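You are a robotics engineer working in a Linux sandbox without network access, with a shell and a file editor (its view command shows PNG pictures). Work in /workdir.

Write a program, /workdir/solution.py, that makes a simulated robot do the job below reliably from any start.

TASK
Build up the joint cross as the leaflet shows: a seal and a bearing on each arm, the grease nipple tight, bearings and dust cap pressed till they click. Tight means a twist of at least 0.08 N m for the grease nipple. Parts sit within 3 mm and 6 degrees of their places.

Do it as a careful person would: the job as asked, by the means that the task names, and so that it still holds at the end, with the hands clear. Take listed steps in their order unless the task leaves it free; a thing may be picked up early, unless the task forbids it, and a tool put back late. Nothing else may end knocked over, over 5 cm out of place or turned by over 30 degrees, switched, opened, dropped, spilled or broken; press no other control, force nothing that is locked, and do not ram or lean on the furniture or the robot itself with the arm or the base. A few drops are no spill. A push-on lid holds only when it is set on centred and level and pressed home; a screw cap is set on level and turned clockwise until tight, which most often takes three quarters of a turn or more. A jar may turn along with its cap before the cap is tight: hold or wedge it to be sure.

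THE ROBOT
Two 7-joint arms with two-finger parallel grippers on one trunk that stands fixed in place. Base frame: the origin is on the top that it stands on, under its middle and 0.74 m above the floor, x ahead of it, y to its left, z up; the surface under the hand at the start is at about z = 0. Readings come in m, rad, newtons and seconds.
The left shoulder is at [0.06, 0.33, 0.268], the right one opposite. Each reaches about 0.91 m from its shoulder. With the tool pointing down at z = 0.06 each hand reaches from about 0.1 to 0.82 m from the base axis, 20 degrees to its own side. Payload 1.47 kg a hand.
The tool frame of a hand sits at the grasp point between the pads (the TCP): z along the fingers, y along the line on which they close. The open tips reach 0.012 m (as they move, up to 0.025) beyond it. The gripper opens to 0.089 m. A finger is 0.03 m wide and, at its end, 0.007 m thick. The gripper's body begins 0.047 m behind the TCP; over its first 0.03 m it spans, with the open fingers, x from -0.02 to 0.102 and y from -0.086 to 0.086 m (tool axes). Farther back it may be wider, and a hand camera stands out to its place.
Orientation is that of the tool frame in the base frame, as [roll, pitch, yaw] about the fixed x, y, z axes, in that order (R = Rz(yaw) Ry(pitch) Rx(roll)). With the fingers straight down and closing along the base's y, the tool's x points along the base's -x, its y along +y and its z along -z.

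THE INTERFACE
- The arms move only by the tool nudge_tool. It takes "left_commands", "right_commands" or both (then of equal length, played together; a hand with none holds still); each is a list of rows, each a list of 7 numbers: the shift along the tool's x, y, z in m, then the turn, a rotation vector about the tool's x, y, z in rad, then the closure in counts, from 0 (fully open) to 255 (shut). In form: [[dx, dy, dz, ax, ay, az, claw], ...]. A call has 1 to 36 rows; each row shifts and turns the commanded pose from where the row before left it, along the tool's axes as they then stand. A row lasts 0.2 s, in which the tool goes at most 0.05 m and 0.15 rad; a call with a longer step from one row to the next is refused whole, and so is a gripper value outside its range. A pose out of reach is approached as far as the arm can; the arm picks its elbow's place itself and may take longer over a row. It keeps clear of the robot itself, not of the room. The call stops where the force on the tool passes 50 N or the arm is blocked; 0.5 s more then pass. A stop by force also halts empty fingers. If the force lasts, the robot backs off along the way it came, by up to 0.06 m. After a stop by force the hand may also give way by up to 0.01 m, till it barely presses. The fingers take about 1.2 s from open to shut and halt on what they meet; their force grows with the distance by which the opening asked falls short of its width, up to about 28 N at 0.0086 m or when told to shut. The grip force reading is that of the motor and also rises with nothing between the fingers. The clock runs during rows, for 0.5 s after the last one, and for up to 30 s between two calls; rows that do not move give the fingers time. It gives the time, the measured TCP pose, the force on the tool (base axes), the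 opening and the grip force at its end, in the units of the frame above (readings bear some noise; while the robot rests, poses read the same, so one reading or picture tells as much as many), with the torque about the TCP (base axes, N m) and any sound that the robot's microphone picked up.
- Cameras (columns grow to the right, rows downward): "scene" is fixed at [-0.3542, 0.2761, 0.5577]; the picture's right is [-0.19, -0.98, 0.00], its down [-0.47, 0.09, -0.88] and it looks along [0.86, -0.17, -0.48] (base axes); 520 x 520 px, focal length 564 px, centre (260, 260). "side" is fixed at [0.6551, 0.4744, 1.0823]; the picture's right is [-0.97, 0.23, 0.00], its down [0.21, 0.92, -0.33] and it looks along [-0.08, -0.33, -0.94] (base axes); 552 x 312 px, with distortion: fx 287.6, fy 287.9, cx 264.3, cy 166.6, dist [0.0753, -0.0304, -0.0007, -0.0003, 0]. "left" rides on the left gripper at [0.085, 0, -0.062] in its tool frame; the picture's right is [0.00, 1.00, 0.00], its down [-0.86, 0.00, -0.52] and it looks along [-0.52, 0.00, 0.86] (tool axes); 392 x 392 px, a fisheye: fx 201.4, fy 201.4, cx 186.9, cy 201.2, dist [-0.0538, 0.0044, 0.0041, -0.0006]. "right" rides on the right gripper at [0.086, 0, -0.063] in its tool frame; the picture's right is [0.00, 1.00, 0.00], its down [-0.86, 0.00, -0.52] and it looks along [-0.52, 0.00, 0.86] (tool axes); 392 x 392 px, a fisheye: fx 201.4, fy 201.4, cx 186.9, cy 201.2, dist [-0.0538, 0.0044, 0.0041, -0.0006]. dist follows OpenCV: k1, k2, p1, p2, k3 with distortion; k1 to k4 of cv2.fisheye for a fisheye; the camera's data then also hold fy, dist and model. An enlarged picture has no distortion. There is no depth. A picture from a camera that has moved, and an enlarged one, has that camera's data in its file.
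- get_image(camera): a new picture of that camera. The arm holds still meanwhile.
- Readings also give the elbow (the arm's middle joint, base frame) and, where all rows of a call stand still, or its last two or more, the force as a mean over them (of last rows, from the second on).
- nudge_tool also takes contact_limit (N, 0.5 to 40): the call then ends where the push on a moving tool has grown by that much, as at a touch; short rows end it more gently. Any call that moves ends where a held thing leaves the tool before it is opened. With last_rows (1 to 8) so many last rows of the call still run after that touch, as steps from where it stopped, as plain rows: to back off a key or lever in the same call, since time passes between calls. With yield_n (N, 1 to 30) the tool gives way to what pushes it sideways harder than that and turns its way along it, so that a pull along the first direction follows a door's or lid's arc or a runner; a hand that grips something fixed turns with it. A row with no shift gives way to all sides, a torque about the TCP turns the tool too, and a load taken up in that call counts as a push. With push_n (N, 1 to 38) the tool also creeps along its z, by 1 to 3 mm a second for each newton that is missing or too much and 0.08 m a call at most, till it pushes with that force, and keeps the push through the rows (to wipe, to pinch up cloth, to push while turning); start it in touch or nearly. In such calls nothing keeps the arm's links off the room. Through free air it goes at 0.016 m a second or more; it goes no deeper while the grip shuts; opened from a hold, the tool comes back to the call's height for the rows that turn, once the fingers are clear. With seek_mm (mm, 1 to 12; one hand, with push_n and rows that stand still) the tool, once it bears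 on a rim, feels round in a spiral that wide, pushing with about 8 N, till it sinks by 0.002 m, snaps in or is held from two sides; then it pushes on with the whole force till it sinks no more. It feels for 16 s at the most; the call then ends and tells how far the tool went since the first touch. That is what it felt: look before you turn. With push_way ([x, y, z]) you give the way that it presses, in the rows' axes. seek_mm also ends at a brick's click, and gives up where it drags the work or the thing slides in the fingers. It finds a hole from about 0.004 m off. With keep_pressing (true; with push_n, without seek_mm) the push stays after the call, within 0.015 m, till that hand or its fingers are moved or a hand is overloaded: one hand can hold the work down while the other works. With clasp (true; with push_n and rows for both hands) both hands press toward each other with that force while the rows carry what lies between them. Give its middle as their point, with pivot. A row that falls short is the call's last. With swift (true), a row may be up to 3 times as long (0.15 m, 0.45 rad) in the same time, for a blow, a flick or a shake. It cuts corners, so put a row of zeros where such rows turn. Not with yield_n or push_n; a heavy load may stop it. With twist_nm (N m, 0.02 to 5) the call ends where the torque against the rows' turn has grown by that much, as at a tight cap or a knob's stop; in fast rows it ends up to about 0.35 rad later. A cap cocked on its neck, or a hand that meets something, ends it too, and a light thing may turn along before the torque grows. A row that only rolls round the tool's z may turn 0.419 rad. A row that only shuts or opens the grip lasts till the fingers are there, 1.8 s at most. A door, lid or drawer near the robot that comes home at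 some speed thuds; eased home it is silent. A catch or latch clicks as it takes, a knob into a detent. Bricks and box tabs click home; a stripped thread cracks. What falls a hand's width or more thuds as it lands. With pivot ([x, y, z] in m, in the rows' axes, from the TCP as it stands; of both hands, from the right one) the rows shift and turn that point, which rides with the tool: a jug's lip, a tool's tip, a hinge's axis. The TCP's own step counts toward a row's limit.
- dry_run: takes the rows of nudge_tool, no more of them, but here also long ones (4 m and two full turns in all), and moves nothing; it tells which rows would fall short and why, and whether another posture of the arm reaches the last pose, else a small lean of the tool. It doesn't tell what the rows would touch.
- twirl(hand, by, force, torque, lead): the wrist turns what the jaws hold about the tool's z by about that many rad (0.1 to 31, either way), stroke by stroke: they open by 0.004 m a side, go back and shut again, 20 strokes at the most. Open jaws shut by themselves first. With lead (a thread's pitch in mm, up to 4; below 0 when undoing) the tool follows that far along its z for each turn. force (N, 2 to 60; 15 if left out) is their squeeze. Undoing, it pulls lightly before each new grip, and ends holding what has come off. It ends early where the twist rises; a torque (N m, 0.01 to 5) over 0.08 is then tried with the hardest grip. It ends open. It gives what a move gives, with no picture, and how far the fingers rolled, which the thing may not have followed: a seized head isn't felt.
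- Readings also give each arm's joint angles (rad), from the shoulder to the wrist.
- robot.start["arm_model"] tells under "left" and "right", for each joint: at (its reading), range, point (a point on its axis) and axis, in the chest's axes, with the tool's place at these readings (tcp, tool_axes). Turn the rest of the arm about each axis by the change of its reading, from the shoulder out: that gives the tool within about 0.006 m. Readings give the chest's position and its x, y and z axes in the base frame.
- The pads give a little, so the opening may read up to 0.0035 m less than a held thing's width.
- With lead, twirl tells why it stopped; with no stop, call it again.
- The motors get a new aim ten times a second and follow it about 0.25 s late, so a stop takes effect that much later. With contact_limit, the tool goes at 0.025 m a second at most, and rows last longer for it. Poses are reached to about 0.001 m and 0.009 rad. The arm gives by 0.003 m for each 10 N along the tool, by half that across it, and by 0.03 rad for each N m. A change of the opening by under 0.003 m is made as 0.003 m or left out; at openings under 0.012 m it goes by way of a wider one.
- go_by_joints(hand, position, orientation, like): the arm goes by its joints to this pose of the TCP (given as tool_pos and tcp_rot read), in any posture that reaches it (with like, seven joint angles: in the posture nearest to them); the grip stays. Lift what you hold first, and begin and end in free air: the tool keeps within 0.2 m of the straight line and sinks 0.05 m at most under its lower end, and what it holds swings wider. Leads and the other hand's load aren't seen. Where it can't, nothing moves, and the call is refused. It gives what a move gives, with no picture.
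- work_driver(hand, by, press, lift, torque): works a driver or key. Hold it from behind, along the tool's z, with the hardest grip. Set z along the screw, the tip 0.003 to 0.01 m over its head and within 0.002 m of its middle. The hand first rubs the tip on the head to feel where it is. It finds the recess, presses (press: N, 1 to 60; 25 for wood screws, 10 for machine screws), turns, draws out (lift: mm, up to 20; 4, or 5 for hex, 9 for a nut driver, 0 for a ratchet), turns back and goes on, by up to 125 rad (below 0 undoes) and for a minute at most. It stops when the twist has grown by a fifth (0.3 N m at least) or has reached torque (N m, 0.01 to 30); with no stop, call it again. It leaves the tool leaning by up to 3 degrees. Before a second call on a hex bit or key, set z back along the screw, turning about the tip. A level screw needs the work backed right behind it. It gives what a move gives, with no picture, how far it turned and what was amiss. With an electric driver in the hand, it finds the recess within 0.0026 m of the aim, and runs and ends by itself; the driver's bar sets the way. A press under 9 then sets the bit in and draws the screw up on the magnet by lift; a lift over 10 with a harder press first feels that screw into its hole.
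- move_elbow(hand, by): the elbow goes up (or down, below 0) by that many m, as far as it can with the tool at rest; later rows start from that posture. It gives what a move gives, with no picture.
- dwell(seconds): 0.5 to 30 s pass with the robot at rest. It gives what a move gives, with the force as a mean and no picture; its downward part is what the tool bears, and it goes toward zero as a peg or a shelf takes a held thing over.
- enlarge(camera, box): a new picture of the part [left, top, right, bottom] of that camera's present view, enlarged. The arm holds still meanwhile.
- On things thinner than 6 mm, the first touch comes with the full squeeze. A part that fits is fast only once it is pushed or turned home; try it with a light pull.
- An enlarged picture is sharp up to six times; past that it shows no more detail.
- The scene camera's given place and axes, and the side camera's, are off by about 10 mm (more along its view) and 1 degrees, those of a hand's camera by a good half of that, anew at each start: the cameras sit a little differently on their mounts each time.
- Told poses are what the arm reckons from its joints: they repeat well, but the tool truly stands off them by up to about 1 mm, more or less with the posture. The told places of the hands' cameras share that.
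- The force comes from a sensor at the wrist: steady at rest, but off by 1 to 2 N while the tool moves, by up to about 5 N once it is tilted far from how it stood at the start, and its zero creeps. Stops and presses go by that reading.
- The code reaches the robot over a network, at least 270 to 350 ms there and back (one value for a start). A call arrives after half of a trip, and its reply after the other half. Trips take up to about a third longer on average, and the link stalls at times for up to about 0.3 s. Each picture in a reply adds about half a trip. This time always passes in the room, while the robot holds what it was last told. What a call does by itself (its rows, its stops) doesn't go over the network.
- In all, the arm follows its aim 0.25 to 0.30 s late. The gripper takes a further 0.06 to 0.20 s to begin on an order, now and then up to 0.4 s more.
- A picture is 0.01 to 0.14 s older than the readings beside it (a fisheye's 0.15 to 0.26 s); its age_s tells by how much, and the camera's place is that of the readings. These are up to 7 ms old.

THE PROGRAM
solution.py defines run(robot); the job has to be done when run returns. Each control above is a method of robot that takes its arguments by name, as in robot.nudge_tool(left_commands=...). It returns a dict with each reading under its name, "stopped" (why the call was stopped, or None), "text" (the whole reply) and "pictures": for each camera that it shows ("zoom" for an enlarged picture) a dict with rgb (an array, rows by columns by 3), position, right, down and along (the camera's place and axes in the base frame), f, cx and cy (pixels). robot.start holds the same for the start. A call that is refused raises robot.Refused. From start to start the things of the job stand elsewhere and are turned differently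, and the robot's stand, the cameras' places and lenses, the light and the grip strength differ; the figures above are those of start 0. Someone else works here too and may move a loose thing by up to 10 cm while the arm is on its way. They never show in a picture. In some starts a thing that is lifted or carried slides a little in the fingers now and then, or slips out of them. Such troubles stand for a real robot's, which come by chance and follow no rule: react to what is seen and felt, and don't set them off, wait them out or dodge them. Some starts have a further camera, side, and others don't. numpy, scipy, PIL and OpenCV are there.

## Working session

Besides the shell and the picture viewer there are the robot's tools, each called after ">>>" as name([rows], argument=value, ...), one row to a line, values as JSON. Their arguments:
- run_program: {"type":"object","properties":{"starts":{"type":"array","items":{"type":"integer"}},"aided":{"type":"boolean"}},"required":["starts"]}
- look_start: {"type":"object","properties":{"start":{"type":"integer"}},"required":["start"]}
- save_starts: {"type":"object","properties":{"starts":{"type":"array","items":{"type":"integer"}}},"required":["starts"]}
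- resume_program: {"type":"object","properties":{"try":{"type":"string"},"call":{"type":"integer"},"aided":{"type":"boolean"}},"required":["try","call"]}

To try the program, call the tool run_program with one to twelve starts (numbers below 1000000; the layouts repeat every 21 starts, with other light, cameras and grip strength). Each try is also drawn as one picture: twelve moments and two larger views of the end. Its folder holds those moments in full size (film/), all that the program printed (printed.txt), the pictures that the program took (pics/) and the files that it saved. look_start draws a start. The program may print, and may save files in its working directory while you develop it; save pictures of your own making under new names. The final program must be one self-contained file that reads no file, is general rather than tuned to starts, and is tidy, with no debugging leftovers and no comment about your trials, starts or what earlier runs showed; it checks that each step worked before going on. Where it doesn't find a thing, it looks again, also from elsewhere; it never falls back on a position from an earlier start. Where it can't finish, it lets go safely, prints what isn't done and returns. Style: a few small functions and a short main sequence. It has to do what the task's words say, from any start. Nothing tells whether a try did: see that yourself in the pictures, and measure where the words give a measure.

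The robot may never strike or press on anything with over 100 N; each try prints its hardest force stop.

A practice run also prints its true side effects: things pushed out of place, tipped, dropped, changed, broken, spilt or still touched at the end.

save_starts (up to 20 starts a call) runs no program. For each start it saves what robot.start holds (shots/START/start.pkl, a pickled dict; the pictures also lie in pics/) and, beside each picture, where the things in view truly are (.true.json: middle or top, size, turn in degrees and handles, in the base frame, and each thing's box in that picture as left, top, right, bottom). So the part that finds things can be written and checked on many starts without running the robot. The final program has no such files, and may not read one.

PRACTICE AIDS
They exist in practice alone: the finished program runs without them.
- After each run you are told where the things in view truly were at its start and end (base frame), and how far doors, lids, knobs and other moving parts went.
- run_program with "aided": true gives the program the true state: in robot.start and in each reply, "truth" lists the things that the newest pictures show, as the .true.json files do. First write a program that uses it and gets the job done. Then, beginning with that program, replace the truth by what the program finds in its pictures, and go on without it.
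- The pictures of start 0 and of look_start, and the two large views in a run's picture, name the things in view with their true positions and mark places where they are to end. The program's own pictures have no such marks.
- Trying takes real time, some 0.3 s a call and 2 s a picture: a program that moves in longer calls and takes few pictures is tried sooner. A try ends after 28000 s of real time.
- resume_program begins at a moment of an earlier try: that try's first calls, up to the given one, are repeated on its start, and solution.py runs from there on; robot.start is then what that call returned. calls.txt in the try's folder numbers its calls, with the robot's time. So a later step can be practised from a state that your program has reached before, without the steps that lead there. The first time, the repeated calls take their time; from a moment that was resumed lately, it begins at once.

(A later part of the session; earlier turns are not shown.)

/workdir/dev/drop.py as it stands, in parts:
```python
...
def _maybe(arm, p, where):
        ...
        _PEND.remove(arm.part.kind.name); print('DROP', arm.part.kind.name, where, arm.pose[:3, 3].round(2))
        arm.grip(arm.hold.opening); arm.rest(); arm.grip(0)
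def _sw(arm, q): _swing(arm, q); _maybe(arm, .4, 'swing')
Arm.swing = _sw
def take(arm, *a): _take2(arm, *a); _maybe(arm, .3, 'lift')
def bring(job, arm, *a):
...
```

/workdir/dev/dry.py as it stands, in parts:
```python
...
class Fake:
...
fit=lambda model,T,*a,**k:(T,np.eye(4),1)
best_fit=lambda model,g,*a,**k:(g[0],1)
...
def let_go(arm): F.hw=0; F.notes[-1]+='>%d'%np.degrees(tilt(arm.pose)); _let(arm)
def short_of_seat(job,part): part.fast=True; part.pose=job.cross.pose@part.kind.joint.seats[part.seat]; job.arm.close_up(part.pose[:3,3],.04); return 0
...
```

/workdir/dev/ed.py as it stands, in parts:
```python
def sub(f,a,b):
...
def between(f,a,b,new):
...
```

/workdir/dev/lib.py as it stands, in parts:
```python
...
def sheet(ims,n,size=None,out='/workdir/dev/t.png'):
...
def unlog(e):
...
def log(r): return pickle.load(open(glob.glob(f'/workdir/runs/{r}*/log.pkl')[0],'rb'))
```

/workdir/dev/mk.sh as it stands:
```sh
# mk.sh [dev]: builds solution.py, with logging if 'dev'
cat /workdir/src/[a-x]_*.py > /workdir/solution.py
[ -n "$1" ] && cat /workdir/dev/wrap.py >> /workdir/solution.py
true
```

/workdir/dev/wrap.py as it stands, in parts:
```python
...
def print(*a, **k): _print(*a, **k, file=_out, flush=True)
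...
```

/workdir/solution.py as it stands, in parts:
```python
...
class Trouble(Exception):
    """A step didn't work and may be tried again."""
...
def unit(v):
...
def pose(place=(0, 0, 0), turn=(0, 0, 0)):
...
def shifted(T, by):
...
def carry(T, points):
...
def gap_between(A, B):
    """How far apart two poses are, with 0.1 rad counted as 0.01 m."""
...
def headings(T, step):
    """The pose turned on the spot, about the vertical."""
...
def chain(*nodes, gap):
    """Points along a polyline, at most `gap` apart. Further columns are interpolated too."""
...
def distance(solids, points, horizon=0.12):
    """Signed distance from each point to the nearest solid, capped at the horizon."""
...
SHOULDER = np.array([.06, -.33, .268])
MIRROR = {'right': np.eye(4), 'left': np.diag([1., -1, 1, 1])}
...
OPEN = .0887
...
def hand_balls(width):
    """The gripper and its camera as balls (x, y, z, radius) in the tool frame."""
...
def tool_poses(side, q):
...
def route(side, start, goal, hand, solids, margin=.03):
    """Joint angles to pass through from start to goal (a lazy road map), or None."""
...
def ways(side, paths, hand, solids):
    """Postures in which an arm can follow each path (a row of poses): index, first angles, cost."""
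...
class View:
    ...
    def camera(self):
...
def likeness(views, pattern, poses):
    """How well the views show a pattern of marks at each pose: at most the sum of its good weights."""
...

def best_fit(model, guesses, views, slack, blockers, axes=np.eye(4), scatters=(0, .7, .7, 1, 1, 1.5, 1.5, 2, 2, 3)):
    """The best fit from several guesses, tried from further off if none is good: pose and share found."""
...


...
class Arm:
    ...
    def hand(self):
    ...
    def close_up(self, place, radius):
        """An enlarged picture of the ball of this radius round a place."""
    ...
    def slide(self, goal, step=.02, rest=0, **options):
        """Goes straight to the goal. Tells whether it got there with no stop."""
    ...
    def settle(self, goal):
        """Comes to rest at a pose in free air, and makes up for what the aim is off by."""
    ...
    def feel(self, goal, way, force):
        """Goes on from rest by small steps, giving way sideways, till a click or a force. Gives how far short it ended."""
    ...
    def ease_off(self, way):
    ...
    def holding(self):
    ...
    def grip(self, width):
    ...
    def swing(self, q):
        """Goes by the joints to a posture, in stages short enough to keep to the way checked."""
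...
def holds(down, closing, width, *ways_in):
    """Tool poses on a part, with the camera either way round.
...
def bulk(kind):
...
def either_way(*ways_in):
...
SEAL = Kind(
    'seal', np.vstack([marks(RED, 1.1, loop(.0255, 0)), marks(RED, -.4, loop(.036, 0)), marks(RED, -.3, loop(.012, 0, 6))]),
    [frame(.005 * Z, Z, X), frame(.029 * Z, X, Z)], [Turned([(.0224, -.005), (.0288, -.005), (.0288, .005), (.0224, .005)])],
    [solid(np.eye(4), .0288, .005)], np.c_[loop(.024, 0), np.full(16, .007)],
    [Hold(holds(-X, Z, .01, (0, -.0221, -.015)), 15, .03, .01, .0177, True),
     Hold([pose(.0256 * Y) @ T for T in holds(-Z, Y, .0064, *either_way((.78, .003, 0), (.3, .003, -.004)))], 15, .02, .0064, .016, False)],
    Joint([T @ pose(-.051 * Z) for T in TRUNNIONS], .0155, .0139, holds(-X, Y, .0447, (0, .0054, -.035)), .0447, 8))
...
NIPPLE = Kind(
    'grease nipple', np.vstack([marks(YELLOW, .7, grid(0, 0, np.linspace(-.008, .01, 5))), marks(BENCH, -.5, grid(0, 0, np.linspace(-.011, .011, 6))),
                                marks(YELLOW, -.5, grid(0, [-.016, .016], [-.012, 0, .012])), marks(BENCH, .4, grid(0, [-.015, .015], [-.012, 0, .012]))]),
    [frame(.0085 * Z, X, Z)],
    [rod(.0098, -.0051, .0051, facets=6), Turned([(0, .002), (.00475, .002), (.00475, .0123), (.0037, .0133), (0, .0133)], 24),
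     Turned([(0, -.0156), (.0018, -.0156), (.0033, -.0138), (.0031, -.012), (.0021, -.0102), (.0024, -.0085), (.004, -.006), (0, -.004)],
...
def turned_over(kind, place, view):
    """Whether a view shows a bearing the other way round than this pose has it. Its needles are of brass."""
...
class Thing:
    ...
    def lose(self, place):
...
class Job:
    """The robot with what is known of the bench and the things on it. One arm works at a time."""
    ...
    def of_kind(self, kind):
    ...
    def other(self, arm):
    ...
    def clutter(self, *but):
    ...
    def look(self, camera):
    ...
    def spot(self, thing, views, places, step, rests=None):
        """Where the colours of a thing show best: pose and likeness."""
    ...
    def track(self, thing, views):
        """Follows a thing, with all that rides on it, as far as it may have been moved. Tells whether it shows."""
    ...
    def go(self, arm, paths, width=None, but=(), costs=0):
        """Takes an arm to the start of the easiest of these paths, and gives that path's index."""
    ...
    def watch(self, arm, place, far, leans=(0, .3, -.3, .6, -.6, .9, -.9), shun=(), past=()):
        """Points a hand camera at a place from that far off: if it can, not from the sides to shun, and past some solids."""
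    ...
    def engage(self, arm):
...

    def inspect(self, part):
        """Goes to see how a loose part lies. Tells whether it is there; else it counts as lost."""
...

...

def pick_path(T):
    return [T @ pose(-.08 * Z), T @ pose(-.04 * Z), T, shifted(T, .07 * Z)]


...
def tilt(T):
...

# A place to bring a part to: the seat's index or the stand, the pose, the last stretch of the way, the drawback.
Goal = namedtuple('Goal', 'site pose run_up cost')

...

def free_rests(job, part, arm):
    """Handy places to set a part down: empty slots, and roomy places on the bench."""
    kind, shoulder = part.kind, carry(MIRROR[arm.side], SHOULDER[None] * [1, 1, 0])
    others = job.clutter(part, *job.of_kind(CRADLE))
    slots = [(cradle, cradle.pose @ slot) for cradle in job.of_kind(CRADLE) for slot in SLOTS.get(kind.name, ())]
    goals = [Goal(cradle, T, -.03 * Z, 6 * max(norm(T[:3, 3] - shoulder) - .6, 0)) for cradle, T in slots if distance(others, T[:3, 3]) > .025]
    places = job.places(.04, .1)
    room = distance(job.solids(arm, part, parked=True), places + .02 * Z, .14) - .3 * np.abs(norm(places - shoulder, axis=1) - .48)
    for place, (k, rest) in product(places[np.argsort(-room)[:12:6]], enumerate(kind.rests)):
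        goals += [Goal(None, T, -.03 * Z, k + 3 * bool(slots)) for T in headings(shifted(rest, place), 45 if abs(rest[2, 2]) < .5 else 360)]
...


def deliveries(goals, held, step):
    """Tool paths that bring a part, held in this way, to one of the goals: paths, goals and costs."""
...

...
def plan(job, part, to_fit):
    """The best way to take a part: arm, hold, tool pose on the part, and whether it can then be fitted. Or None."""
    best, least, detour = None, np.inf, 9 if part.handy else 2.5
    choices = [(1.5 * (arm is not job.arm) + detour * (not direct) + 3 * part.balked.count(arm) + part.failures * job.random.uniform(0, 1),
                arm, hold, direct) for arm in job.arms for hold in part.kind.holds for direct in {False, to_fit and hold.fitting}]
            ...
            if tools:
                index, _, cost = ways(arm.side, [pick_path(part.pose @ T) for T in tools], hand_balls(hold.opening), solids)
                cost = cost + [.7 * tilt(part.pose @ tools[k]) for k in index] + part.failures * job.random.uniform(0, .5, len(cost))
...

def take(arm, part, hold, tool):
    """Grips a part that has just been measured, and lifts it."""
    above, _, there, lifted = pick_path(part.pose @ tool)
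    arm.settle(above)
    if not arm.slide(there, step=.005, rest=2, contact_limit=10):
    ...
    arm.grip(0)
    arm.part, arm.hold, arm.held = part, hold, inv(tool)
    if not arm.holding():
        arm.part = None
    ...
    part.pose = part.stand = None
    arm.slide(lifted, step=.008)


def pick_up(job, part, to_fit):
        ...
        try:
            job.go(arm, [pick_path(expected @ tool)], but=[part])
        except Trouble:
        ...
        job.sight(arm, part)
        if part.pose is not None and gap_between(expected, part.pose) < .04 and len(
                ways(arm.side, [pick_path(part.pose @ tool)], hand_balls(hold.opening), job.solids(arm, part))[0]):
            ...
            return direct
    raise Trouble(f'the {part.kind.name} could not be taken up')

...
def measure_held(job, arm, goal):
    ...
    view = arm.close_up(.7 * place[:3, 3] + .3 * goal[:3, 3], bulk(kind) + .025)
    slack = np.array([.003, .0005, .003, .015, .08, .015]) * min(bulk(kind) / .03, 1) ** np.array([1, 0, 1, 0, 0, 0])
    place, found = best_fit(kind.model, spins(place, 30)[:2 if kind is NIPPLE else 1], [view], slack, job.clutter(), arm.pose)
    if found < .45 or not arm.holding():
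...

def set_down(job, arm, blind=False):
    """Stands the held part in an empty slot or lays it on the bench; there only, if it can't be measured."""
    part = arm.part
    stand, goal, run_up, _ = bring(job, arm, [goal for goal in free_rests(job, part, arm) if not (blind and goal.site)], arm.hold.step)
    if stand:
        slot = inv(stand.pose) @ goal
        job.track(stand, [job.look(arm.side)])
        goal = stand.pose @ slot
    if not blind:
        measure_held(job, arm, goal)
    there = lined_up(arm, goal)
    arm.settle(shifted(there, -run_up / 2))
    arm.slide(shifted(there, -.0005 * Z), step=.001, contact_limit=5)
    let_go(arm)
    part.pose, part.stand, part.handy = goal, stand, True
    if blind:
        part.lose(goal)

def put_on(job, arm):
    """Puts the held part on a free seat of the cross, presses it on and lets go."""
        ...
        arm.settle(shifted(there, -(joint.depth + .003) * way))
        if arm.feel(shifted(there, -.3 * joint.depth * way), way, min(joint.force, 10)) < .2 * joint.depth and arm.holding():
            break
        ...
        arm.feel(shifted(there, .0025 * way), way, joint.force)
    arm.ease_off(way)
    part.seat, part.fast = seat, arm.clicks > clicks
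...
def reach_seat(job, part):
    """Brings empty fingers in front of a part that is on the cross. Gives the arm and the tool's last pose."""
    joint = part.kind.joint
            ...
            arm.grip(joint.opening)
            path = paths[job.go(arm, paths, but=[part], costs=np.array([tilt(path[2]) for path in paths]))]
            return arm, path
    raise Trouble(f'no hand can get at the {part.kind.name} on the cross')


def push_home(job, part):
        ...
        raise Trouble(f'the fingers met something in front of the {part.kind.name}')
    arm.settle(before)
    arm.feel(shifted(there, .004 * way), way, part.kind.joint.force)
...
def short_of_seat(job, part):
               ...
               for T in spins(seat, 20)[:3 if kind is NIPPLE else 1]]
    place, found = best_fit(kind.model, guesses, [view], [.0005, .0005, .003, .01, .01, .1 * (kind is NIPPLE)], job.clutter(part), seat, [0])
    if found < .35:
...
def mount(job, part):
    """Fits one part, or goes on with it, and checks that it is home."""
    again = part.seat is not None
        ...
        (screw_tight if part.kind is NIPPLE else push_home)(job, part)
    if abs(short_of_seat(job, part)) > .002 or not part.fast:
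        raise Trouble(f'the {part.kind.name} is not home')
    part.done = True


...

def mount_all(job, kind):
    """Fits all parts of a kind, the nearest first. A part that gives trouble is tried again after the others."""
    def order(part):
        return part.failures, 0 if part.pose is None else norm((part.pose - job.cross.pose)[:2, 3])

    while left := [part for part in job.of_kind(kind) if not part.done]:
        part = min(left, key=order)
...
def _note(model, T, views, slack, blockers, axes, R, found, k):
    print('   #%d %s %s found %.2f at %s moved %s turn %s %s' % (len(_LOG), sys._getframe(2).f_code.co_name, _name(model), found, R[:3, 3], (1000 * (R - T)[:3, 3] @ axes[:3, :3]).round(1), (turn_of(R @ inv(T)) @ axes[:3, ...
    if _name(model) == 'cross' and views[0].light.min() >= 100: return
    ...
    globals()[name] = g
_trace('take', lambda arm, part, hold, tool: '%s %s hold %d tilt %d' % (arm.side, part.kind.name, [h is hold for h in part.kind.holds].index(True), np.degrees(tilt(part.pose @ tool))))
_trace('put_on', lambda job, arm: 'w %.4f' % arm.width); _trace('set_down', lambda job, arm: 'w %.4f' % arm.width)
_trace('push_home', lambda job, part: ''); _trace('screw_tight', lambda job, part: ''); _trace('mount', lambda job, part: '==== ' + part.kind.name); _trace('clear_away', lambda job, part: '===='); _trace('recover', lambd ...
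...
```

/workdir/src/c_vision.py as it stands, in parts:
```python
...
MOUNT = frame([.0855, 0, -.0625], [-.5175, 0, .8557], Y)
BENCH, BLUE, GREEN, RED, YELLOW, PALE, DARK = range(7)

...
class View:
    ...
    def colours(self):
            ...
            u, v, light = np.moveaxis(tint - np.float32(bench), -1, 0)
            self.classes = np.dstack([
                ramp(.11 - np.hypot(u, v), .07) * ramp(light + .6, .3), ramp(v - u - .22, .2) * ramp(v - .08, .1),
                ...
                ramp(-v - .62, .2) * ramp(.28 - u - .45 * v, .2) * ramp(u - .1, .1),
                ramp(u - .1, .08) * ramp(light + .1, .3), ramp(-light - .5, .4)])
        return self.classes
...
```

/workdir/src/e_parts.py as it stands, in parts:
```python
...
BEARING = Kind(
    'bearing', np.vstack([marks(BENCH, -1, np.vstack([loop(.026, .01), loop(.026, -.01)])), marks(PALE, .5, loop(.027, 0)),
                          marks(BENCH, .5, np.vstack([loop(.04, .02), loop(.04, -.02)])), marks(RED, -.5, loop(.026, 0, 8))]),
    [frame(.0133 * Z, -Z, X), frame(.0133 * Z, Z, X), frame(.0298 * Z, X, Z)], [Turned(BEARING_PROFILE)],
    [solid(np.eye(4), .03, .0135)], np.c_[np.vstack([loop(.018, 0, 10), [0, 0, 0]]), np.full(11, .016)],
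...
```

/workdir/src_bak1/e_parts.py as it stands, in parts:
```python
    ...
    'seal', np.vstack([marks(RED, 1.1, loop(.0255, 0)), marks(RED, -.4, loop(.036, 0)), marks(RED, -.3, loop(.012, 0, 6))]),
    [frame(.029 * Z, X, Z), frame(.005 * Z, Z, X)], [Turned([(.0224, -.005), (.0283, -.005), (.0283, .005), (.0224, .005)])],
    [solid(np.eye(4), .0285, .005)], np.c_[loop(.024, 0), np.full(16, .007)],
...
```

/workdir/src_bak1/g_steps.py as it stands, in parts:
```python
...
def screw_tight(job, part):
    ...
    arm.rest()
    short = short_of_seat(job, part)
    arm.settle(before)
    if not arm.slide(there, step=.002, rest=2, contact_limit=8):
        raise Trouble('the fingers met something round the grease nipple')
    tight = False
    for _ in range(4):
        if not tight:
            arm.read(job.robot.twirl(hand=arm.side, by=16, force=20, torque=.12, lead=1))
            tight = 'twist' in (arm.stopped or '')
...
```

View /workdir/dev/t.png

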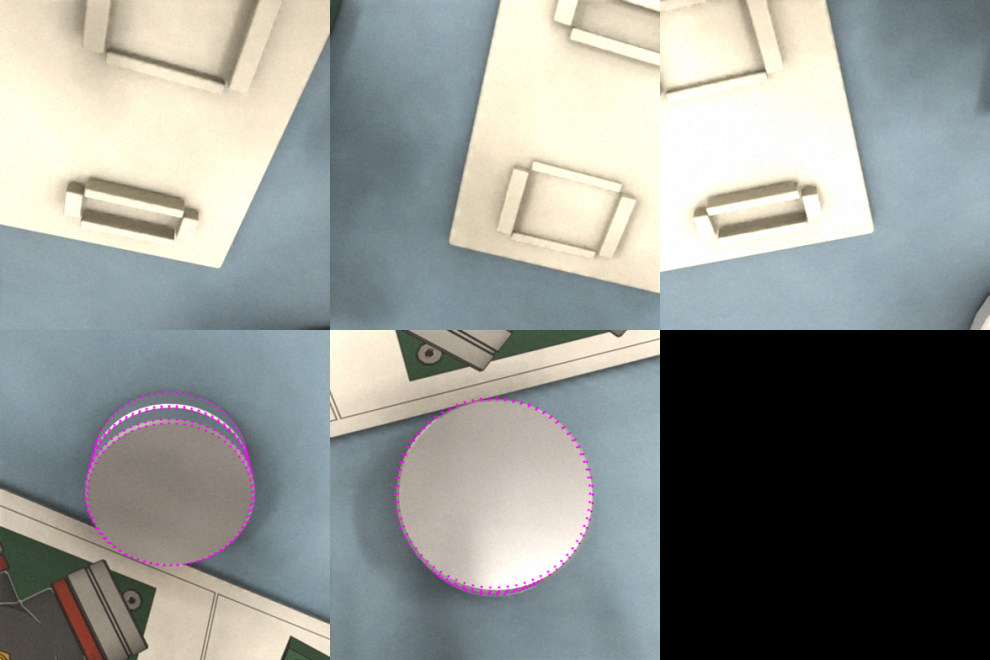

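```bash
cd /workdir && export OMP_NUM_THREADS=1; python3 - <<'E'
exec(open('dev/ed.py').read())
sub('V',"BENCH, BLUE, GREEN, RED, YELLOW, PALE, DARK = range(7)","BENCH, BLUE, GREEN, RED, YELLOW, PALE, DARK, STEEL = range(8)")
sub('V',"ramp(-light - .5, .4)])","ramp(-light - .5, .4),\n                ramp(.06 - np.abs(u - .15), .04) * ramp(.042 - np.abs(v + .1), .03)])")
between('P',"    'bearing', np.vstack(","    [frame(.0133","""    'bearing', np.vstack([marks(STEEL, 1.3, np.vstack([loop(.026, .008), loop(.026, -.008)])), marks(BENCH, -.5, loop(.02, 0, 8)),
                          marks(STEEL, -.8, np.vstack([loop(.042, .02), loop(.042, -.02)]))]),
""")
E
cat > dev/h7.py <<'E'
exec(open('/workdir/dev/lib.py').read())
ims=[]
for r in ('019_start21','019_start23','019_start26','019_start32','020_start54','020_start48','018_start28','018_start30','018_start35'):
    L=[e for e in log(r) if e['name']=='cradle']; out=[]
    for e in (L[0],L[-1]):
        v=unlog(e)[0]
        t=[search([v],BEARING.marks,disc((e['R']@T)[:3,3],.015,.008),.008,23,BEARING.rests[2])[1] for T in SLOTS['bearing']]
        w=v.without(np.vstack([moved(e['R']@T,BEARING.balls) for T in SLOTS['bearing']]))
        f=max((search([w],BEARING.marks,disc(e['R'][:3,3],.13,.012),.012,11,R) for R in BEARING.rests[1:]),key=lambda x:x[1])
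        out.append('true %s false %.2f %s'%(np.round(t,2),f[1],f[0][:2,3].round(2)))
    print(r,out); ims.append(np.hstack([v.data['rgb'][:,:,::-1],np.dstack([(255*v.colours()[...,STEEL]).astype('u1')]*3)]))
sheet(ims[:6],2,600)
E
python3 dev/h7.py
```

```text
019_start21 ['true [1.02 0.92] false 0.99 [0.65 0.04]', 'true [1.18 0.69] false 0.74 [0.81 0.21]']
019_start23 ['true [0.76 0.83] false 0.58 [0.5  0.13]', 'true [0.8  0.33] false 0.81 [ 0.7  -0.09]']
019_start26 ['true [0.93 0.84] false 1.03 [0.59 0.12]', 'true [1.19 0.27] false 0.65 [0.79 0.11]']
019_start32 ['true [1.07 0.92] false 0.98 [0.4  0.02]', 'true [0.75 0.27] false 0.88 [0.23 0.04]']
020_start54 ['true [0.96 0.8 ] false 0.76 [ 0.14 -0.06]', 'true [0.3  0.82] false 0.77 [0.14 0.15]']
020_start48 ['true [0.76 0.85] false 0.76 [ 0.14 -0.14]', 'true [0.89 0.85] false 0.64 [0.09 0.27]']
018_start28 ['true [1.02 0.84] false 0.95 [ 0.33 -0.04]', 'true [1.09 0.27] false 0.66 [ 0.19 -0.14]']
018_start30 ['true [0.99 0.9 ] false 1.00 [0.64 0.07]', 'true [0.75 0.24] false 0.77 [ 0.52 -0.05]']
018_start35 ['true [0.81 1.  ] false 0.59 [ 0.2  -0.03]', 'true [0.75 0.3 ] false 0.63 [0.12 0.13]']
```

View /workdir/dev/t.png

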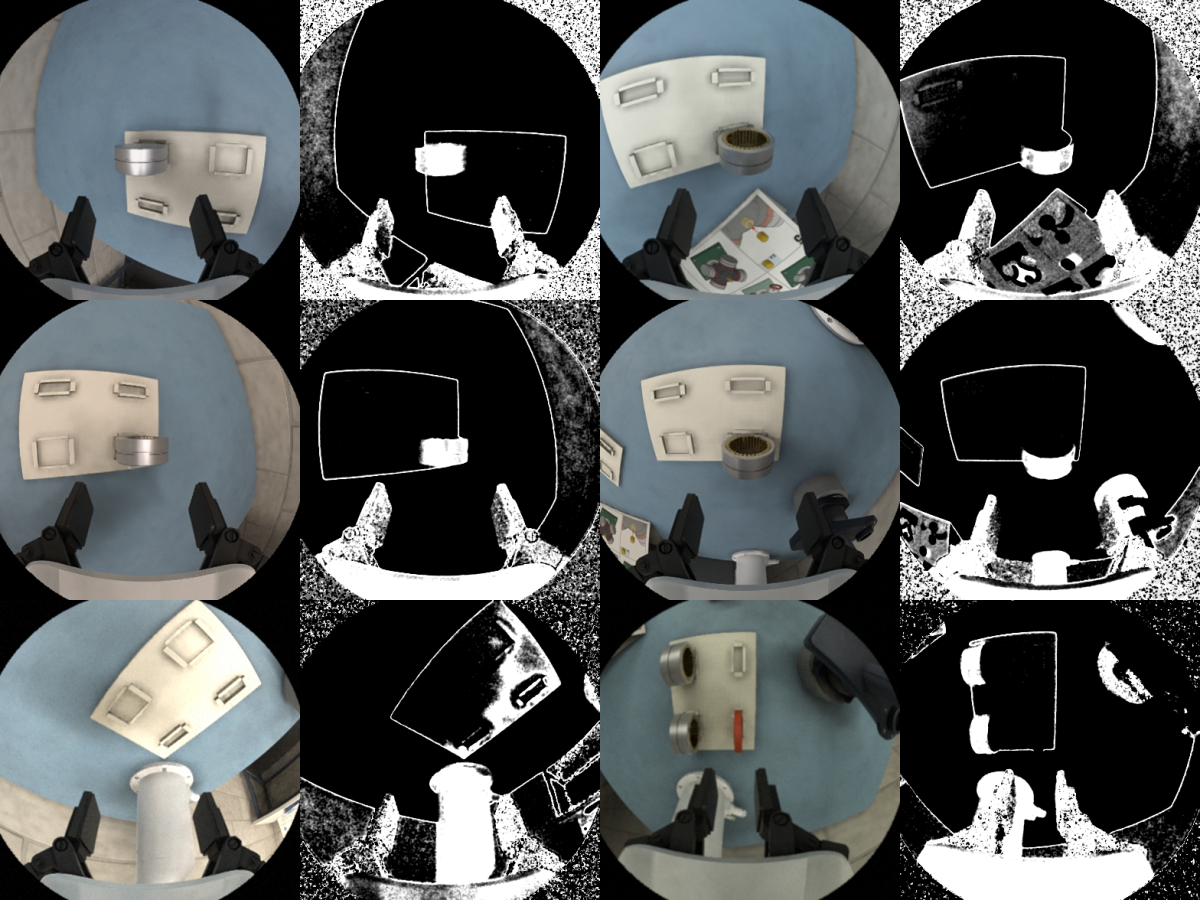

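```bash
cd /workdir && export OMP_NUM_THREADS=1; python3 - <<'E'
exec(open('dev/ed.py').read())
sub('V',"""
                ramp(.06 - np.abs(u - .15), .04) * ramp(.042 - np.abs(v + .1), .03)])""","""
                cv2.morphologyEx(steel, cv2.MORPH_OPEN, np.ones((5, 5)))])""")
sub('V',"""            self.classes = np.dstack([""","""            steel = ramp(.07 - np.abs(u - .15), .04) * ramp(.045 - np.abs(v + .098), .03) * ramp(light + .75, .2)
            self.classes = np.dstack([""")
E
python3 dev/h7.py
```

```text
019_start21 ['true [1.05 0.87] false 0.16 [ 0.61 -0.1 ]', 'true [1.17 0.  ] false 0.14 [0.87 0.15]']
019_start23 ['true [0.77 0.83] false 0.28 [0.5  0.12]', 'true [0.77 0.08] false 0.22 [0.73 0.07]']
019_start26 ['true [1.   0.82] false 0.39 [0.41 0.08]', 'true [1.19 0.  ] false 0.14 [0.85 0.13]']
019_start32 ['true [1.07 0.9 ] false 0.73 [ 0.64 -0.03]', 'true [0.75 0.  ] false 0.16 [ 0.14 -0.05]']
020_start54 ['true [0.95 0.8 ] false 0.13 [ 0.04 -0.07]', 'true [0.13 0.71] false 0.75 [0.14 0.15]']
020_start48 ['true [0.75 0.84] false 0.14 [ 0.25 -0.09]', 'true [0.89 0.86] false 0.74 [0.1  0.28]']
018_start28 ['true [1.09 0.83] false 0.17 [ 0.39 -0.02]', 'true [1.09 0.14] false 0.60 [ 0.09 -0.26]']
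018_start30 ['true [1.   0.86] false 0.16 [0.58 0.04]', 'true [0.71 0.  ] false 0.16 [0.62 0.  ]']
018_start35 ['true [0.78 0.99] false 0.27 [ 0.22 -0.26]', 'true [0.71 0.  ] false 0.17 [0.24 0.15]']
```

```bash
cd /workdir && export OMP_NUM_THREADS=1; cp -r src src_bak2; python3 - <<'E'
exec(open('dev/ed.py').read())
between('V','def best_fit',None,'''def best_fit(model, guesses, views, slack, blockers, axes=np.eye(4), scatters=(.7, .7, 1, 1, 1.5, 1.5, 2, 2, 3)):
    """The best fit from several guesses, tried from further off if none is good: pose and share found."""
    random, fits = np.random.default_rng(0), [fit(model, T, views, slack, blockers, axes)[::2] for T in guesses]
    likeliest = [guesses[k] for k in np.argsort([-found for _, found in fits])[:3]]
    for scatter in scatters:
        if max(found for _, found in fits) < .78:
            fits += [fit(model, T, views, slack, blockers, axes, start=scatter * random.normal(size=6))[::2] for T in likeliest]
    return max(fits, key=lambda item: item[1])
''')
sub('G',"job.clutter(part), seat, [0])","job.clutter(part), seat, ())")
between('J',"    def inspect(self, part):",None,'''    def two_views(self, arm, part):
        """Wide and close pictures of a part from two sides, and the place where the two lines of sight meet."""
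        place, wide, close, across = part.pose[:3, 3], [], [], []
        self.engage(arm)
        for _ in range(2):
            self.watch(arm, place, .2, shun=[view.tool for view in wide] or [arm.pose], past=self.clutter(part))
            wide.append(self.look(arm.side))
            self.follow_stands(part, wide[-1:])
            place = self.spot(part, wide[-1:], disc(place, .04, .008), .008)[0][:3, 3]
            close.append(arm.close_up(place, bulk(part.kind) + .025))
            ray = unit(place - wide[-1].camera()[:3, 3])
            across.append((1.01 * np.eye(3) - np.outer(ray, ray), place))
        return wide, close, np.linalg.solve(sum(A for A, _ in across), sum(A @ place for A, place in across))

    def inspect(self, part):
        """Goes to see how a loose part lies. Tells whether it is there; else it counts as lost."""
        kind = part.kind
        try:
            wide, close, middle = self.two_views(self.arm, part)
        except Trouble:
            wide, close, middle = self.two_views(self.other(self.arm), part)
        leaning = [pose(turn=lean * Y) @ rest for rest in kind.rests if abs(rest[2, 2]) < .5 for lean in (.7, -.7)]
        guesses = [T for lie in kind.rests + leaning for T in headings(shifted(lie, middle - lie[:3, 3]), 30 if abs(lie[2, 2]) < .9 else 360)]
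        place, found = best_fit(kind.model, guesses, close, [.004, .004, .004, .15, .15, .2], self.clutter(part))
        if found < .45 or max(likeness([view], kind.marks, place) for view in wide) < .45:
            part.lose(part.pose)
            return False
        if any(turned_over(kind, place, view) for view in close):
            place = place @ pose(turn=np.pi * X)
        for rest in kind.rests:
            if abs(place[2, 3] - rest[2, 3]) < .003 and abs(place[2, 2] - rest[2, 2]) < (.08 if abs(rest[2, 2]) < .5 else .003):
                place = pose((place - rest)[:3, 3] * [1, 1, 0], np.arctan2(place[1, 2], place[0, 2]) * Z) @ rest
        part.pose, part.stand = place, None
        return True

    def sight(self, arm, part):
        """Measures where a loose part now is, from where the hand is. It counts as lost if it doesn't show."""
        wide, old, kind = [self.look(arm.side)], part.pose, part.kind
        self.follow_stands(part, wide)
        if not part.stand:
            self.track(part, wide)
        guesses = [part.pose] if part.stand else [old] + headings(part.pose, 360 if abs(old[2, 2]) > .5 else 30 if kind is NIPPLE else 90)
        view = arm.close_up(part.pose[:3, 3], bulk(kind) + .016)
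        place, found = best_fit(kind.model, guesses, [view], [.003, .003, 0, 0, 0, .04 if part.stand else .2], self.clutter(part))
        part.pose = frame(place[:3, 3], place[:3, 2], old[:3, 0])
        if found < .42 or likeness(wide, kind.marks, place) < .3:
            part.lose(old)
''')
# seal: upright is the handiest rest; a steeper wall pinch
sub('P',"[frame(.005 * Z, Z, X), frame(.029 * Z, X, Z)]","[frame(.029 * Z, X, Z), frame(.005 * Z, Z, X)]")
sub('P',"*either_way((.78, .003, 0), (.3, .003, -.004))","*either_way((1.05, .003, .002), (.78, .003, 0), (.4, .003, -.004))")
sub('G','''def pick_path(T):
    return [T @ pose(-.08 * Z), T @ pose(-.04 * Z), T, shifted(T, .07 * Z)]
''','''def pick_path(T, aside):
    return [T @ pose(-.08 * Z), T @ pose(-.04 * Z), T, shifted(T, aside + .008 * Z), shifted(T, aside + .07 * Z)]


def way_out(job, part):
    """How a part has to be drawn aside, if at all, before it can be lifted."""
    def merit(aside):
        path = chain(0 * Z, aside + .008 * Z, aside + .07 * Z, gap=.012)[1:]
        return min((distance(solids, balls[:, :3] + path[:, None]) - balls[:, 3]).min(), .003) - .1 * norm(aside)

    balls, solids = moved(part.pose, part.kind.balls), job.clutter(part)
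    return max([0 * Z, *loop(.055, 0, 24)], key=merit)
''')
between('G','def free_rests','def deliveries','''def free_rests(job, part, arm):
    """Handy ways to set a part down, at roomy places on the bench."""
    places, shoulder = job.places(.04, .1), carry(MIRROR[arm.side], SHOULDER[None] * [1, 1, 0])
    room = distance(job.solids(arm, part, parked=True), places + .02 * Z, .14) - .3 * np.abs(norm(places - shoulder, axis=1) - .48)
    return [Goal(None, T, -.03 * Z, 1.5 * k) for place in places[np.argsort(-room)[:12:6]] for k, rest in enumerate(part.kind.rests)
            for T in headings(shifted(rest, place), 45 if abs(rest[2, 2]) < .5 else 360)]


''')
sub('G',"# A place to bring a part to: the seat's index or the stand, the pose,","# A place to bring a part to: the index if it is a seat, the pose,")
sub('G',"'site pose run_up cost'","'seat pose run_up cost'")
sub('G',"    best, least, detour = None, np.inf, 9 if part.handy else 2.5\n","    best, least, detour, aside = None, np.inf, 9 if part.handy else 2.5, way_out(job, part)\n")
sub('G',"[pick_path(part.pose @ T) for T in tools]","[pick_path(part.pose @ T, aside) for T in tools]")
sub('G','''def take(arm, part, hold, tool):
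    """Grips a part that has just been measured, and lifts it."""
    above, _, there, lifted = pick_path(part.pose @ tool)
''','''def take(arm, part, hold, path):
    """Grips a part that has just been measured, and lifts it."""
    above, _, there, drawn_out, lifted = path
''')
sub('G',"part, hold, inv(tool)\n","part, hold, inv(there) @ part.pose\n")
sub('G',"    arm.slide(lifted, step=.008)\n","    if arm.slide(drawn_out, step=.005):\n        arm.slide(lifted, step=.008)\n")
sub('G',"[pick_path(expected @ tool)], but","[pick_path(expected @ tool, way_out(job, part))], but")
between('G',"        if part.pose is not None and gap_between(expected","    raise Trouble(f'the {part.kind.name} could not be taken up')","""        if part.pose is not None and gap_between(expected, part.pose) < .04:
            path = pick_path(part.pose @ tool, way_out(job, part))
            if len(ways(arm.side, [path], hand_balls(hold.opening), job.solids(arm, part))[0]):
                take(arm, part, hold, path)
                return direct
""")
between('G','def set_down','def put_on','''def set_down(job, arm, blind=False):
    """Sets the held part down on the bench, gently. If it can't be measured first, it has to be looked for again."""
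    part = arm.part
    _, goal, run_up, _ = bring(job, arm, free_rests(job, part, arm), arm.hold.step)
    if not blind:
        measure_held(job, arm, goal)
    there = lined_up(arm, goal)
    arm.settle(shifted(there, -run_up / (1 if blind else 6)))
    arm.feel(shifted(there, -.001 * Z), -Z, 2)
    let_go(arm)
    part.pose, part.handy = goal, True
    if blind:
        part.lose(goal)


''')
sub('G',"""    slack = np.array([.003, .0005, .003, .015, .08, .015]) * min(bulk(kind) / .03, 1) ** np.array([1, 0, 1, 0, 0, 0])
""","""    slide, twist = min(bulk(kind) / 10, .003), .06 if arm.hold is SEAL.holds[1] else .015
    slack = [slide, .0005, slide, twist, .08, twist]
""")
between('G',"        if arm.feel(shifted(there, -.3 * joint.depth","    arm.ease_off(way)","""        if arm.feel(shifted(there, -.3 * joint.depth * way), way, min(joint.force, 10)) < .2 * joint.depth or not arm.holding():
            break
        arm.slide(shifted(there, -run_up), step=.005, rest=3)
    else:
        raise Trouble(f'the {part.kind.name} does not go on')
    if arm.clicks == clicks and arm.holding():
        arm.feel(shifted(there, .0025 * way), way, joint.force)
""")
sub('G',"""            path = paths[job.go(arm, paths, but=[part], costs=np.array([tilt(path[2]) for path in paths]))]
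""","""            path = paths[job.go(arm, paths, but=[part], costs=np.array([tilt(path[2]) for path in paths]))]
            arm.rest()
            short_of_seat(job, part)
""")
sub('G',"""    arm.rest()
    short_of_seat(job, part)
    arm.settle(before)""","    arm.settle(before)")
sub('G','''Brings empty fingers in front of a part that is on the cross. Gives the arm and the tool's last pose.''','''Brings empty fingers near a part and sees that it is on the cross. Gives the arm and its path from there.''')
sub('G',"""    if abs(short_of_seat(job, part)) > .002 or not part.fast:
        raise Trouble(f'the {part.kind.name} is not home')
    part.done = True
""","""    short = short_of_seat(job, part)
    part.done = part.fast and short < .002
    if not part.done:
        if again and short > .5 * part.kind.joint.depth and part.kind is not NIPPLE:
            part.seat, part.fast = None, False
            job.inspect(part)
        raise Trouble(f'the {part.kind.name} is not home')
""")
sub('G','''"""Fits one part, or goes on with it, and checks that it is home."""''','''"""Fits one part, or goes on with it, and checks that it is home. One that stays jammed is to come off again."""''')
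between('G','def mount_all','    while left','''def mount_all(job, kind):
    """Fits all parts of a kind, the nearest first. A part that gives trouble again and again waits for the others."""
    def order(part):
        return part.failures // 3, not part.failures, 0 if part.pose is None else norm((part.pose - job.cross.pose)[:2, 3])

''')
sub('W',"lambda arm, part, hold, tool: '%s %s hold %d tilt %d' % (arm.side, part.kind.name, [h is hold for h in part.kind.holds].index(True), np.degrees(tilt(part.pose @ tool))))","lambda arm, part, hold, path: '%s %s hold %d tilt %d aside %.2f' % (arm.side, part.kind.name, [h is hold for h in part.kind.holds].index(True), np.degrees(tilt(path[2])), norm((path[3] - path[2])[:2, 3])))")
sub('W',"_trace('set_down', lambda job, arm: ","_trace('set_down', lambda job, arm, *a: ")
sub('W',"sys._getframe(2).f_code.co_name,","sys._getframe(2).f_code.co_name.replace('<genexpr>', 'track'),")
open('dev/drop.py','w').write('''

# ---- development: drop tests
def _drop(job, arm, rng):
    part = arm.part
    paths, goals, costs = deliveries(free_seats(job, part.kind), arm.held, 15)
    index, q, cost = ways(arm.side, paths, hand_balls(arm.hold.release), job.solids(arm))
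    best = np.argmin(cost + costs[index] + .08 * norm(q - arm.q, axis=1) + rng.uniform(0, .3, len(q)))
    nodes = route(arm.side, arm.q, q[best], arm.hand(), job.solids(arm))
    f = rng.uniform(0, 1.15); u = min(f, .999) * (len(nodes) - 1); k = int(u)
    for node in nodes[1:k + 1]: arm.swing(node)
    arm.swing(nodes[k] + (u - k) * (nodes[k + 1] - nodes[k]))
    way = unit((tool_poses(arm.side, nodes[-1])[0] - arm.pose)[:3, 3] * [1, 1, 0] + .01 * rng.normal(size=3) * [1, 1, 0])
    if f > 1: arm.slide(paths[index[best]][1], step=.01); way = 0 * way
    print('DROP', part.kind.name, '%.2f' % f, (arm.pose @ arm.held)[:3, 3].round(2))
    arm.claw = int(255 * (1 - arm.hold.opening / OPEN))
    arm.slide(shifted(arm.aim, .04 * way + .003 * Z), step=.0101, rest=3); arm.grip(0)
def _cycle(job, part): fetch(job, part)
def _run(robot):
    job = Job(robot); rng = np.random.default_rng(int(abs(robot.start['left_tool_pos'][0] + 3 * robot.start['right_tool_pos'][2]) * 1e4) + _SEED)
    job.survey(); take_stock(job)
    for kind, n in _PLAN:
        part = min(job.of_kind(kind), key=lambda p: 0 if p.pose is None else norm((p.pose - job.cross.pose)[:2, 3]))
        for i in range(n + 1):
            part.failures, calls = 0, _N[0]
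            ok = any(attempt(job, _cycle, part) for _ in range(4))
            print('RESULT', kind.name, i, ok, _N[0] - calls)
            if not ok: break
            if i < n: _drop(job, job.arm, rng); recover(job)
            else: set_down(job, job.arm)
''')
open('dev/mkdrop.sh','w').write('sh /workdir/dev/mk.sh dev; cat /workdir/dev/drop.py >> /workdir/solution.py; echo "_PLAN, _SEED = $1, $2" >> /workdir/solution.py\n')
E
grep -n "take\b\|def take\|turned_over\|best_fit\|inspect" dev/dry.py | head
```

```text
46:best_fit=lambda model,g,*a,**k:(g[0],1)
51:Job.inspect=lambda job,part:True
56:_take,_let=take,let_go
57:def take(arm,part,hold,tool):
62:    try: _take(arm,part,hold,tool)
```

```bash
cd /workdir && export OMP_NUM_THREADS=1; sed -n 44,75p dev/dry.py
```

```text
    return frame([*t['centre'][:2],{'seal':.037,'bearing':.0378,'grease nipple':.0085}[kind.name]],heading(a-np.pi/2),Z)
fit=lambda model,T,*a,**k:(T,np.eye(4),1)
best_fit=lambda model,g,*a,**k:(g[0],1)
Job.track=lambda *a:True
def _seek(job,thing): job.watch(job.arm,job.cross.pose[:3,3],.42,shun=[job.arm.pose]); thing.pose=true_pose(S,thing.kind)
Job.seek=_seek
View.tinted=lambda s,c:s
Job.inspect=lambda job,part:True
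def _sight(job,arm,part):
    arm.close_up(part.pose[:3,3],.04)
    if not getattr(part,'taken',0): part.pose=true_pose(S,part.kind,part.pose[:3,3])
Job.sight=_sight
_take,_let=take,let_go
def take(arm,part,hold,tool):
    F.notes.append('%s%s%d/%d'%(arm.side[0].upper(),part.kind.name[0],[h is hold for h in part.kind.holds].index(True),np.degrees(tilt(part.pose@tool)))); part.taken=1
    g=arm.grip
    def gg(w): F.hw=hold.width*(w==0); g(w)
    arm.grip=gg
    try: _take(arm,part,hold,tool)
    finally: del arm.grip
def let_go(arm): F.hw=0; F.notes[-1]+='>%d'%np.degrees(tilt(arm.pose)); _let(arm)
def short_of_seat(job,part): part.fast=True; part.pose=job.cross.pose@part.kind.joint.seats[part.seat]; job.arm.close_up(part.pose[:3,3],.04); return 0
_init=Job.__init__
def _i(s,r): _init(s,r); r.job=s
Job.__init__=_i
if __name__=='__main__':
  for S in map(int,sys.argv[1:]):
    F=Fake(S); t=time.time()
    try: run(F)
    except Exception: traceback.print_exc()
    print(S,'t%d calls %d low %.3f'%(time.time()-t,F.calls,F.low),' '.join(F.notes),flush=True)
```

```bash
cd /workdir && export OMP_NUM_THREADS=1; python3 - <<'E'
exec(open('dev/ed.py').read())
sub('Y',"np.degrees(tilt(part.pose@tool))","np.degrees(tilt(tool[2]))")
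sub('Y',"Job.inspect=lambda job,part:True","Job.inspect=lambda job,part:True\nturned_over=lambda *a:False")
E
(timeout 560 python3 dev/dry.py 0 2 5 9 17 18 3 > /tmp/a 2>&1 & timeout 560 python3 dev/dry.py 4 7 8 10 11 13 6 12 14 16 19 > /tmp/b 2>&1; wait); cat /tmp/a /tmp/b | cut -c1-230
sh dev/mkdrop.sh "[(SEAL, 5)]" 0
```

```text
0 t14 calls 400 low 0.043 Ls0/0>0 Ls0/0>0 Ls0/15>0 Ls0/30>0 Lb0/0>0 Lb0/15>0 Lb0/15>14 Lb0/37>22 Lg2/5>5 Lg0/5>84 twirl36 Ld0/0>0
2 t14 calls 405 low 0.033 Rg2/0>0 Rs0/0>0 Rs0/0>0 Rs0/30>0 Rs0/45 OUT>15 Rb0/0>0 Rb0/0>0 Rb0/14>0 Rb0/30>14 Rg0/5>84 twirl36 Rd0/0>0
5 t13 calls 390 low 0.043 Ls0/0>0 Ls0/0>0 Ls0/15>0 Ls0/45>0 Lb0/0>0 Lb0/0>0 Lb0/15>0 Lb0/37>27 Lg0/5>84 twirl36 Ld0/0>0
no hand can get at the bearing
no hand can get at the bearing
no hand can get at the bearing
no hand can get at the bearing
no hand can get at the bearing
no hand can get at the bearing
no hand can get at the bearing
Stopped: the bearing could not be fitted
Not done: 1 x bearing
Not done: 1 x grease nipple
Not done: 1 x dust cap
9 t16 calls 317 low 0.043 Lg2/5>5 Ls0/0>0 Ls0/0>0 Ls0/15>0 Ls0/45>0 Lb0/0>0 Lb0/0>0 Lb0/30>14
17 t15 calls 404 low 0.043 Ls0/0>0 Ls0/0>0 Ls0/15>0 Ls0/30>0 Lb0/0>0 Lb0/0>0 Lb0/15>0 Lb1/45>0 Lb0/0>0 Lg0/5>84 twirl36 Ld0/22>22
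18 t18 calls 424 low 0.043 Ls0/0>0 Ls0/0>0 Ls0/15>0 Ls0/30>0 Lb0/0>0 Lb0/14>0 Lb0/15>15 Lb1/30>0 Lb0/0>0 Lg2/14>14 Lg0/5>84 twirl36 Ld0/0>0
the right arm finds no way
3 t37 calls 455 low 0.032 Lg2/22>22 Ls0/14>0 Ls0/0>0 Ls0/0>0 Ls0/0>14 Lb0/0>0 Lb0/0>0 Lb0/0>14 Lb0/47>52 Lg0/5>84 twirl36 Ld0/22>22
the grease nipple cannot be held for fitting
the grease nipple cannot be held for fitting
4 t32 calls 548 low 0.012 Rs0/0>0 Rs0/0>0 Rs0/15>0 Rs0/30>30 Rb0/0>0 Rb0/0>0 Rb0/0>0 Rb0/15>29 Rg2/22>22 Rg2/0>0 Rg2/0>0 Rg2/0>0 Rg2/0>0 Rg2/0>0 Rg2/5>5 Rg2/0>0 Rg0/5>84 twirl36 Rd0/22>22
7 t14 calls 406 low 0.043 Rg2/5>5 Rs0/0>0 Rs0/0>0 Rs0/0>0 Rs0/30>29 Rb0/0>0 Rb0/0>0 Rb0/0>0 Rb0/30>29 Rg0/5>84 twirl36 Rd0/0>0
8 t15 calls 432 low 0.024 Rg2/5>5 Rs0/0>0 Rs0/0>0 Rs0/0>15 Ls0/15>14 Lb0/0>0 Lb0/0>15 Lb0/15>14 Rb0/0>15 Rg0/5>84 twirl36 Rd0/22>22
10 t16 calls 441 low 0.018 Rg1/0>0 Rs0/0>0 Rs0/0>0 Rs0/0>14 Ls0/0>15 Lb0/0>0 Lb0/0>15 Lb0/27>27 Lb0/37>27 Rg0/5>84 twirl36 Rd0/60>60
11 t17 calls 410 low 0.024 Rg1/0>0 Rs0/0>0 Rs0/0>0 Rs0/0>14 Rs0/15>30 Rb0/45>45 Rb0/0>0 Rb0/0>0 Rb0/0>15 Rg0/5>84 twirl36 Rd0/42>42
13 t15 calls 406 low 0.014 Rg1/11>11 Rs0/0>0 Rs0/0>0 Rs0/0>14 Rs0/0>44 Rb0/0>0 Rb0/0>0 Rb0/0>15 Rb0/22>22 Rg0/5>84 twirl36 Rd0/22>22
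6 t15 calls 393 low 0.043 Rs0/0>0 Rs0/0>0 Rs0/0>0 Rs0/0>0 Rb0/0>0 Rb0/0>0 Rb0/0>0 Rb0/15>0 Rg0/5>84 twirl36 Rd0/0>0
12 t15 calls 403 low 0.043 Rs0/15>0 Rs0/0>0 Rs0/15>15 Rs0/30>15 Rb0/0>0 Rb0/0>0 Rb0/0>30 Rb0/0>29 Rg0/5>84 twirl36 Rd0/0>0
14 t14 calls 407 low 0.038 Rs0/15>0 Rs0/0>0 Rs0/0>15 Rs0/0>14 Rb0/22>27 Rb0/0>0 Rb0/0>30 Rb0/0>30 Rg0/5>84 twirl36 Rd0/0>0
16 t15 calls 415 low 0.043 Rs0/15>0 Rs0/0>0 Rs0/0>0 Rs0/0>30 Rb0/0>0 Rb0/0>15 Rb0/0>0 Rb0/0>29 Rg2/5>5 Rg0/5>84 twirl36 Rd0/0>0
19 t14 calls 399 low 0.037 Rs0/15>0 Rs0/0>0 Rs0/0>14 Rs0/14>30 Rb0/22>22 Rb0/0>0 Rb0/0>30 Rb0/0>30 Rg0/5>84 twirl36 Rd0/22>22
```

```bash
cd /workdir && export OMP_NUM_THREADS=1; cat > dev/dbg.py <<'E'
__name__='x'
exec(open('/workdir/dev/dry.py').read())
_plan=plan
class Stop(BaseException): pass
cnt=[0]
def plan(job,part,to_fit):
    r=_plan(job,part,to_fit)
    if r is None or (part.handy and not r[3]):
        print(part.kind.name,part.pose[:3,3],'z',part.pose[:3,2],'aside',way_out(job,part))
        for arm in job.arms:
          solids=job.solids(arm,part,parked=True)
          for hi,hold in enumerate(part.kind.holds):
            for ti,tool in enumerate(hold.tools):
                tools=[T@tool for T in spins(np.eye(4),hold.step) if tilt(part.pose@T@tool)<1.25]
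                if not tools: continue
                i,q,c=ways(arm.side,[pick_path(part.pose@T,0*Z) for T in tools],hand_balls(hold.opening),solids)
                if len(c) and (ti<3 or r is None): print(arm.side,hi,ti,'pick %.2f'%c.min(),'seat %.2f'%delivery_cost(arm,hold,tool,free_seats(job,part.kind),solids,99),'rest %.2f'%delivery_cost(arm,hold,tool,free_rests(job,part,arm),solids,99))
        raise Stop
    return r
for S in map(int,sys.argv[1:]):
    F=Fake(S)
    try: run(F)
    except Stop: pass
E
python3 dev/dbg.py 9 & python3 dev/dbg.py 4 > /tmp/b; wait; cat /tmp/b
```

```text
bearing [0.9051 0.0505 0.0378] z [-0.2077  0.9782  0.    ] aside [0. 0. 0.]
grease nipple [0.1777 0.142  0.0085] z [ 0.7071 -0.7071  0.    ] aside [0. 0. 0.]
right 1 0 pick 0.41 seat inf rest 0.41
right 1 1 pick 0.62 seat inf rest 0.41
right 2 0 pick 0.07 seat inf rest 0.00
right 2 1 pick 0.07 seat inf rest 0.00
right 2 2 pick 0.00 seat inf rest 0.00
```

```bash
cd /workdir && export OMP_NUM_THREADS=1; python3 - <<'E'
exec(open('dev/ed.py').read())
sub('G',"""    room = distance(job.solids(arm, part, parked=True), places + .02 * Z, .14) - .3 * np.abs(norm(places - shoulder, axis=1) - .48)
""","""    room = (distance(job.solids(arm, part, parked=True), places + .02 * Z, .14)
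            - .3 * np.abs(norm(places - shoulder, axis=1) - .48) - .1 * norm(places - job.cross.pose[:3, 3], axis=1))
""")
sub('G',"""    part = arm.part
    _, goal, run_up, _ = bring(job, arm, free_rests(job, part, arm), arm.hold.step)
""","""    part, hold = arm.part, arm.part.kind.holds[0]
    goals = free_rests(job, part, arm)
    picks = [(k, T @ tool) for k, goal in enumerate(goals) for T in spins(goal.pose, 90) for tool in hold.tools if tilt(T @ tool) < .8]
    index = ways(arm.side, [pick_path(T, 0 * Z) for _, T in picks], hand_balls(hold.opening), job.solids(arm))[0]
    handy = {picks[i][0] for i in index}
    _, goal, run_up, _ = bring(job, arm, [goal._replace(cost=goal.cost + 3 * (k not in handy)) for k, goal in enumerate(goals)], arm.hold.step)
""")
E
cat > dev/dbg2.py <<'E'
__name__='x'
exec(open('/workdir/dev/dry.py').read())
_plan=plan
class Stop(BaseException): pass
def plan(job,part,to_fit):
    r=_plan(job,part,to_fit)
    if r is None:
        arm=job.arms[1]; print(arm.side); solids=job.solids(arm,part,parked=True)
        for hi,hold in enumerate(part.kind.holds):
          for ti,tool in enumerate(hold.tools):
            for si,S_ in enumerate(spins(np.eye(4),hold.step)):
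                T=part.pose@S_@tool
                if tilt(T)>1.25: continue
                P=np.array(pick_path(T,0*Z)); hand=hand_balls(hold.opening); m=carry(P,hand[:,:3]); g=(np.minimum(distance(solids,m,.05),m[...,2])-hand[:,3]).min()
                n=[len(postures(arm.side,p[None])[1]) for p in P]
                if g>0 and n[2] or (hi==1 and sum(n)): print(hi,ti,si,'tilt %.0f'%np.degrees(tilt(T)),'g %.3f'%g,n,[clearance(arm.side,postures(arm.side,p[None])[1],hand,solids).max(0).round(3).tolist() for p in P[2:3] if n[2]])
        raise Stop
    return r
for S in map(int,sys.argv[1:]):
    F=Fake(S)
    try: run(F)
    except Stop: pass
E
python3 dev/dbg2.py 9 & python3 dev/dry.py 4 > /tmp/b; wait; cat /tmp/b
```

```text
left
1 0 20 tilt 60 g -0.030 [5, 5, 0, 1, 5] []
1 0 21 tilt 45 g 0.000 [5, 5, 0, 0, 0] []
1 1 20 tilt 60 g 0.004 [5, 5, 0, 1, 5] []
1 1 21 tilt 45 g 0.004 [5, 5, 0, 0, 0] []
4 t16 calls 411 low 0.018 Rs0/0>0 Rs0/0>0 Rs0/15>0 Rs0/30>30 Rb0/0>0 Rb0/0>0 Rb0/0>0 Rb0/15>29 Rg2/22>22 Rg0/5>84 twirl36 Rd0/22>22
```

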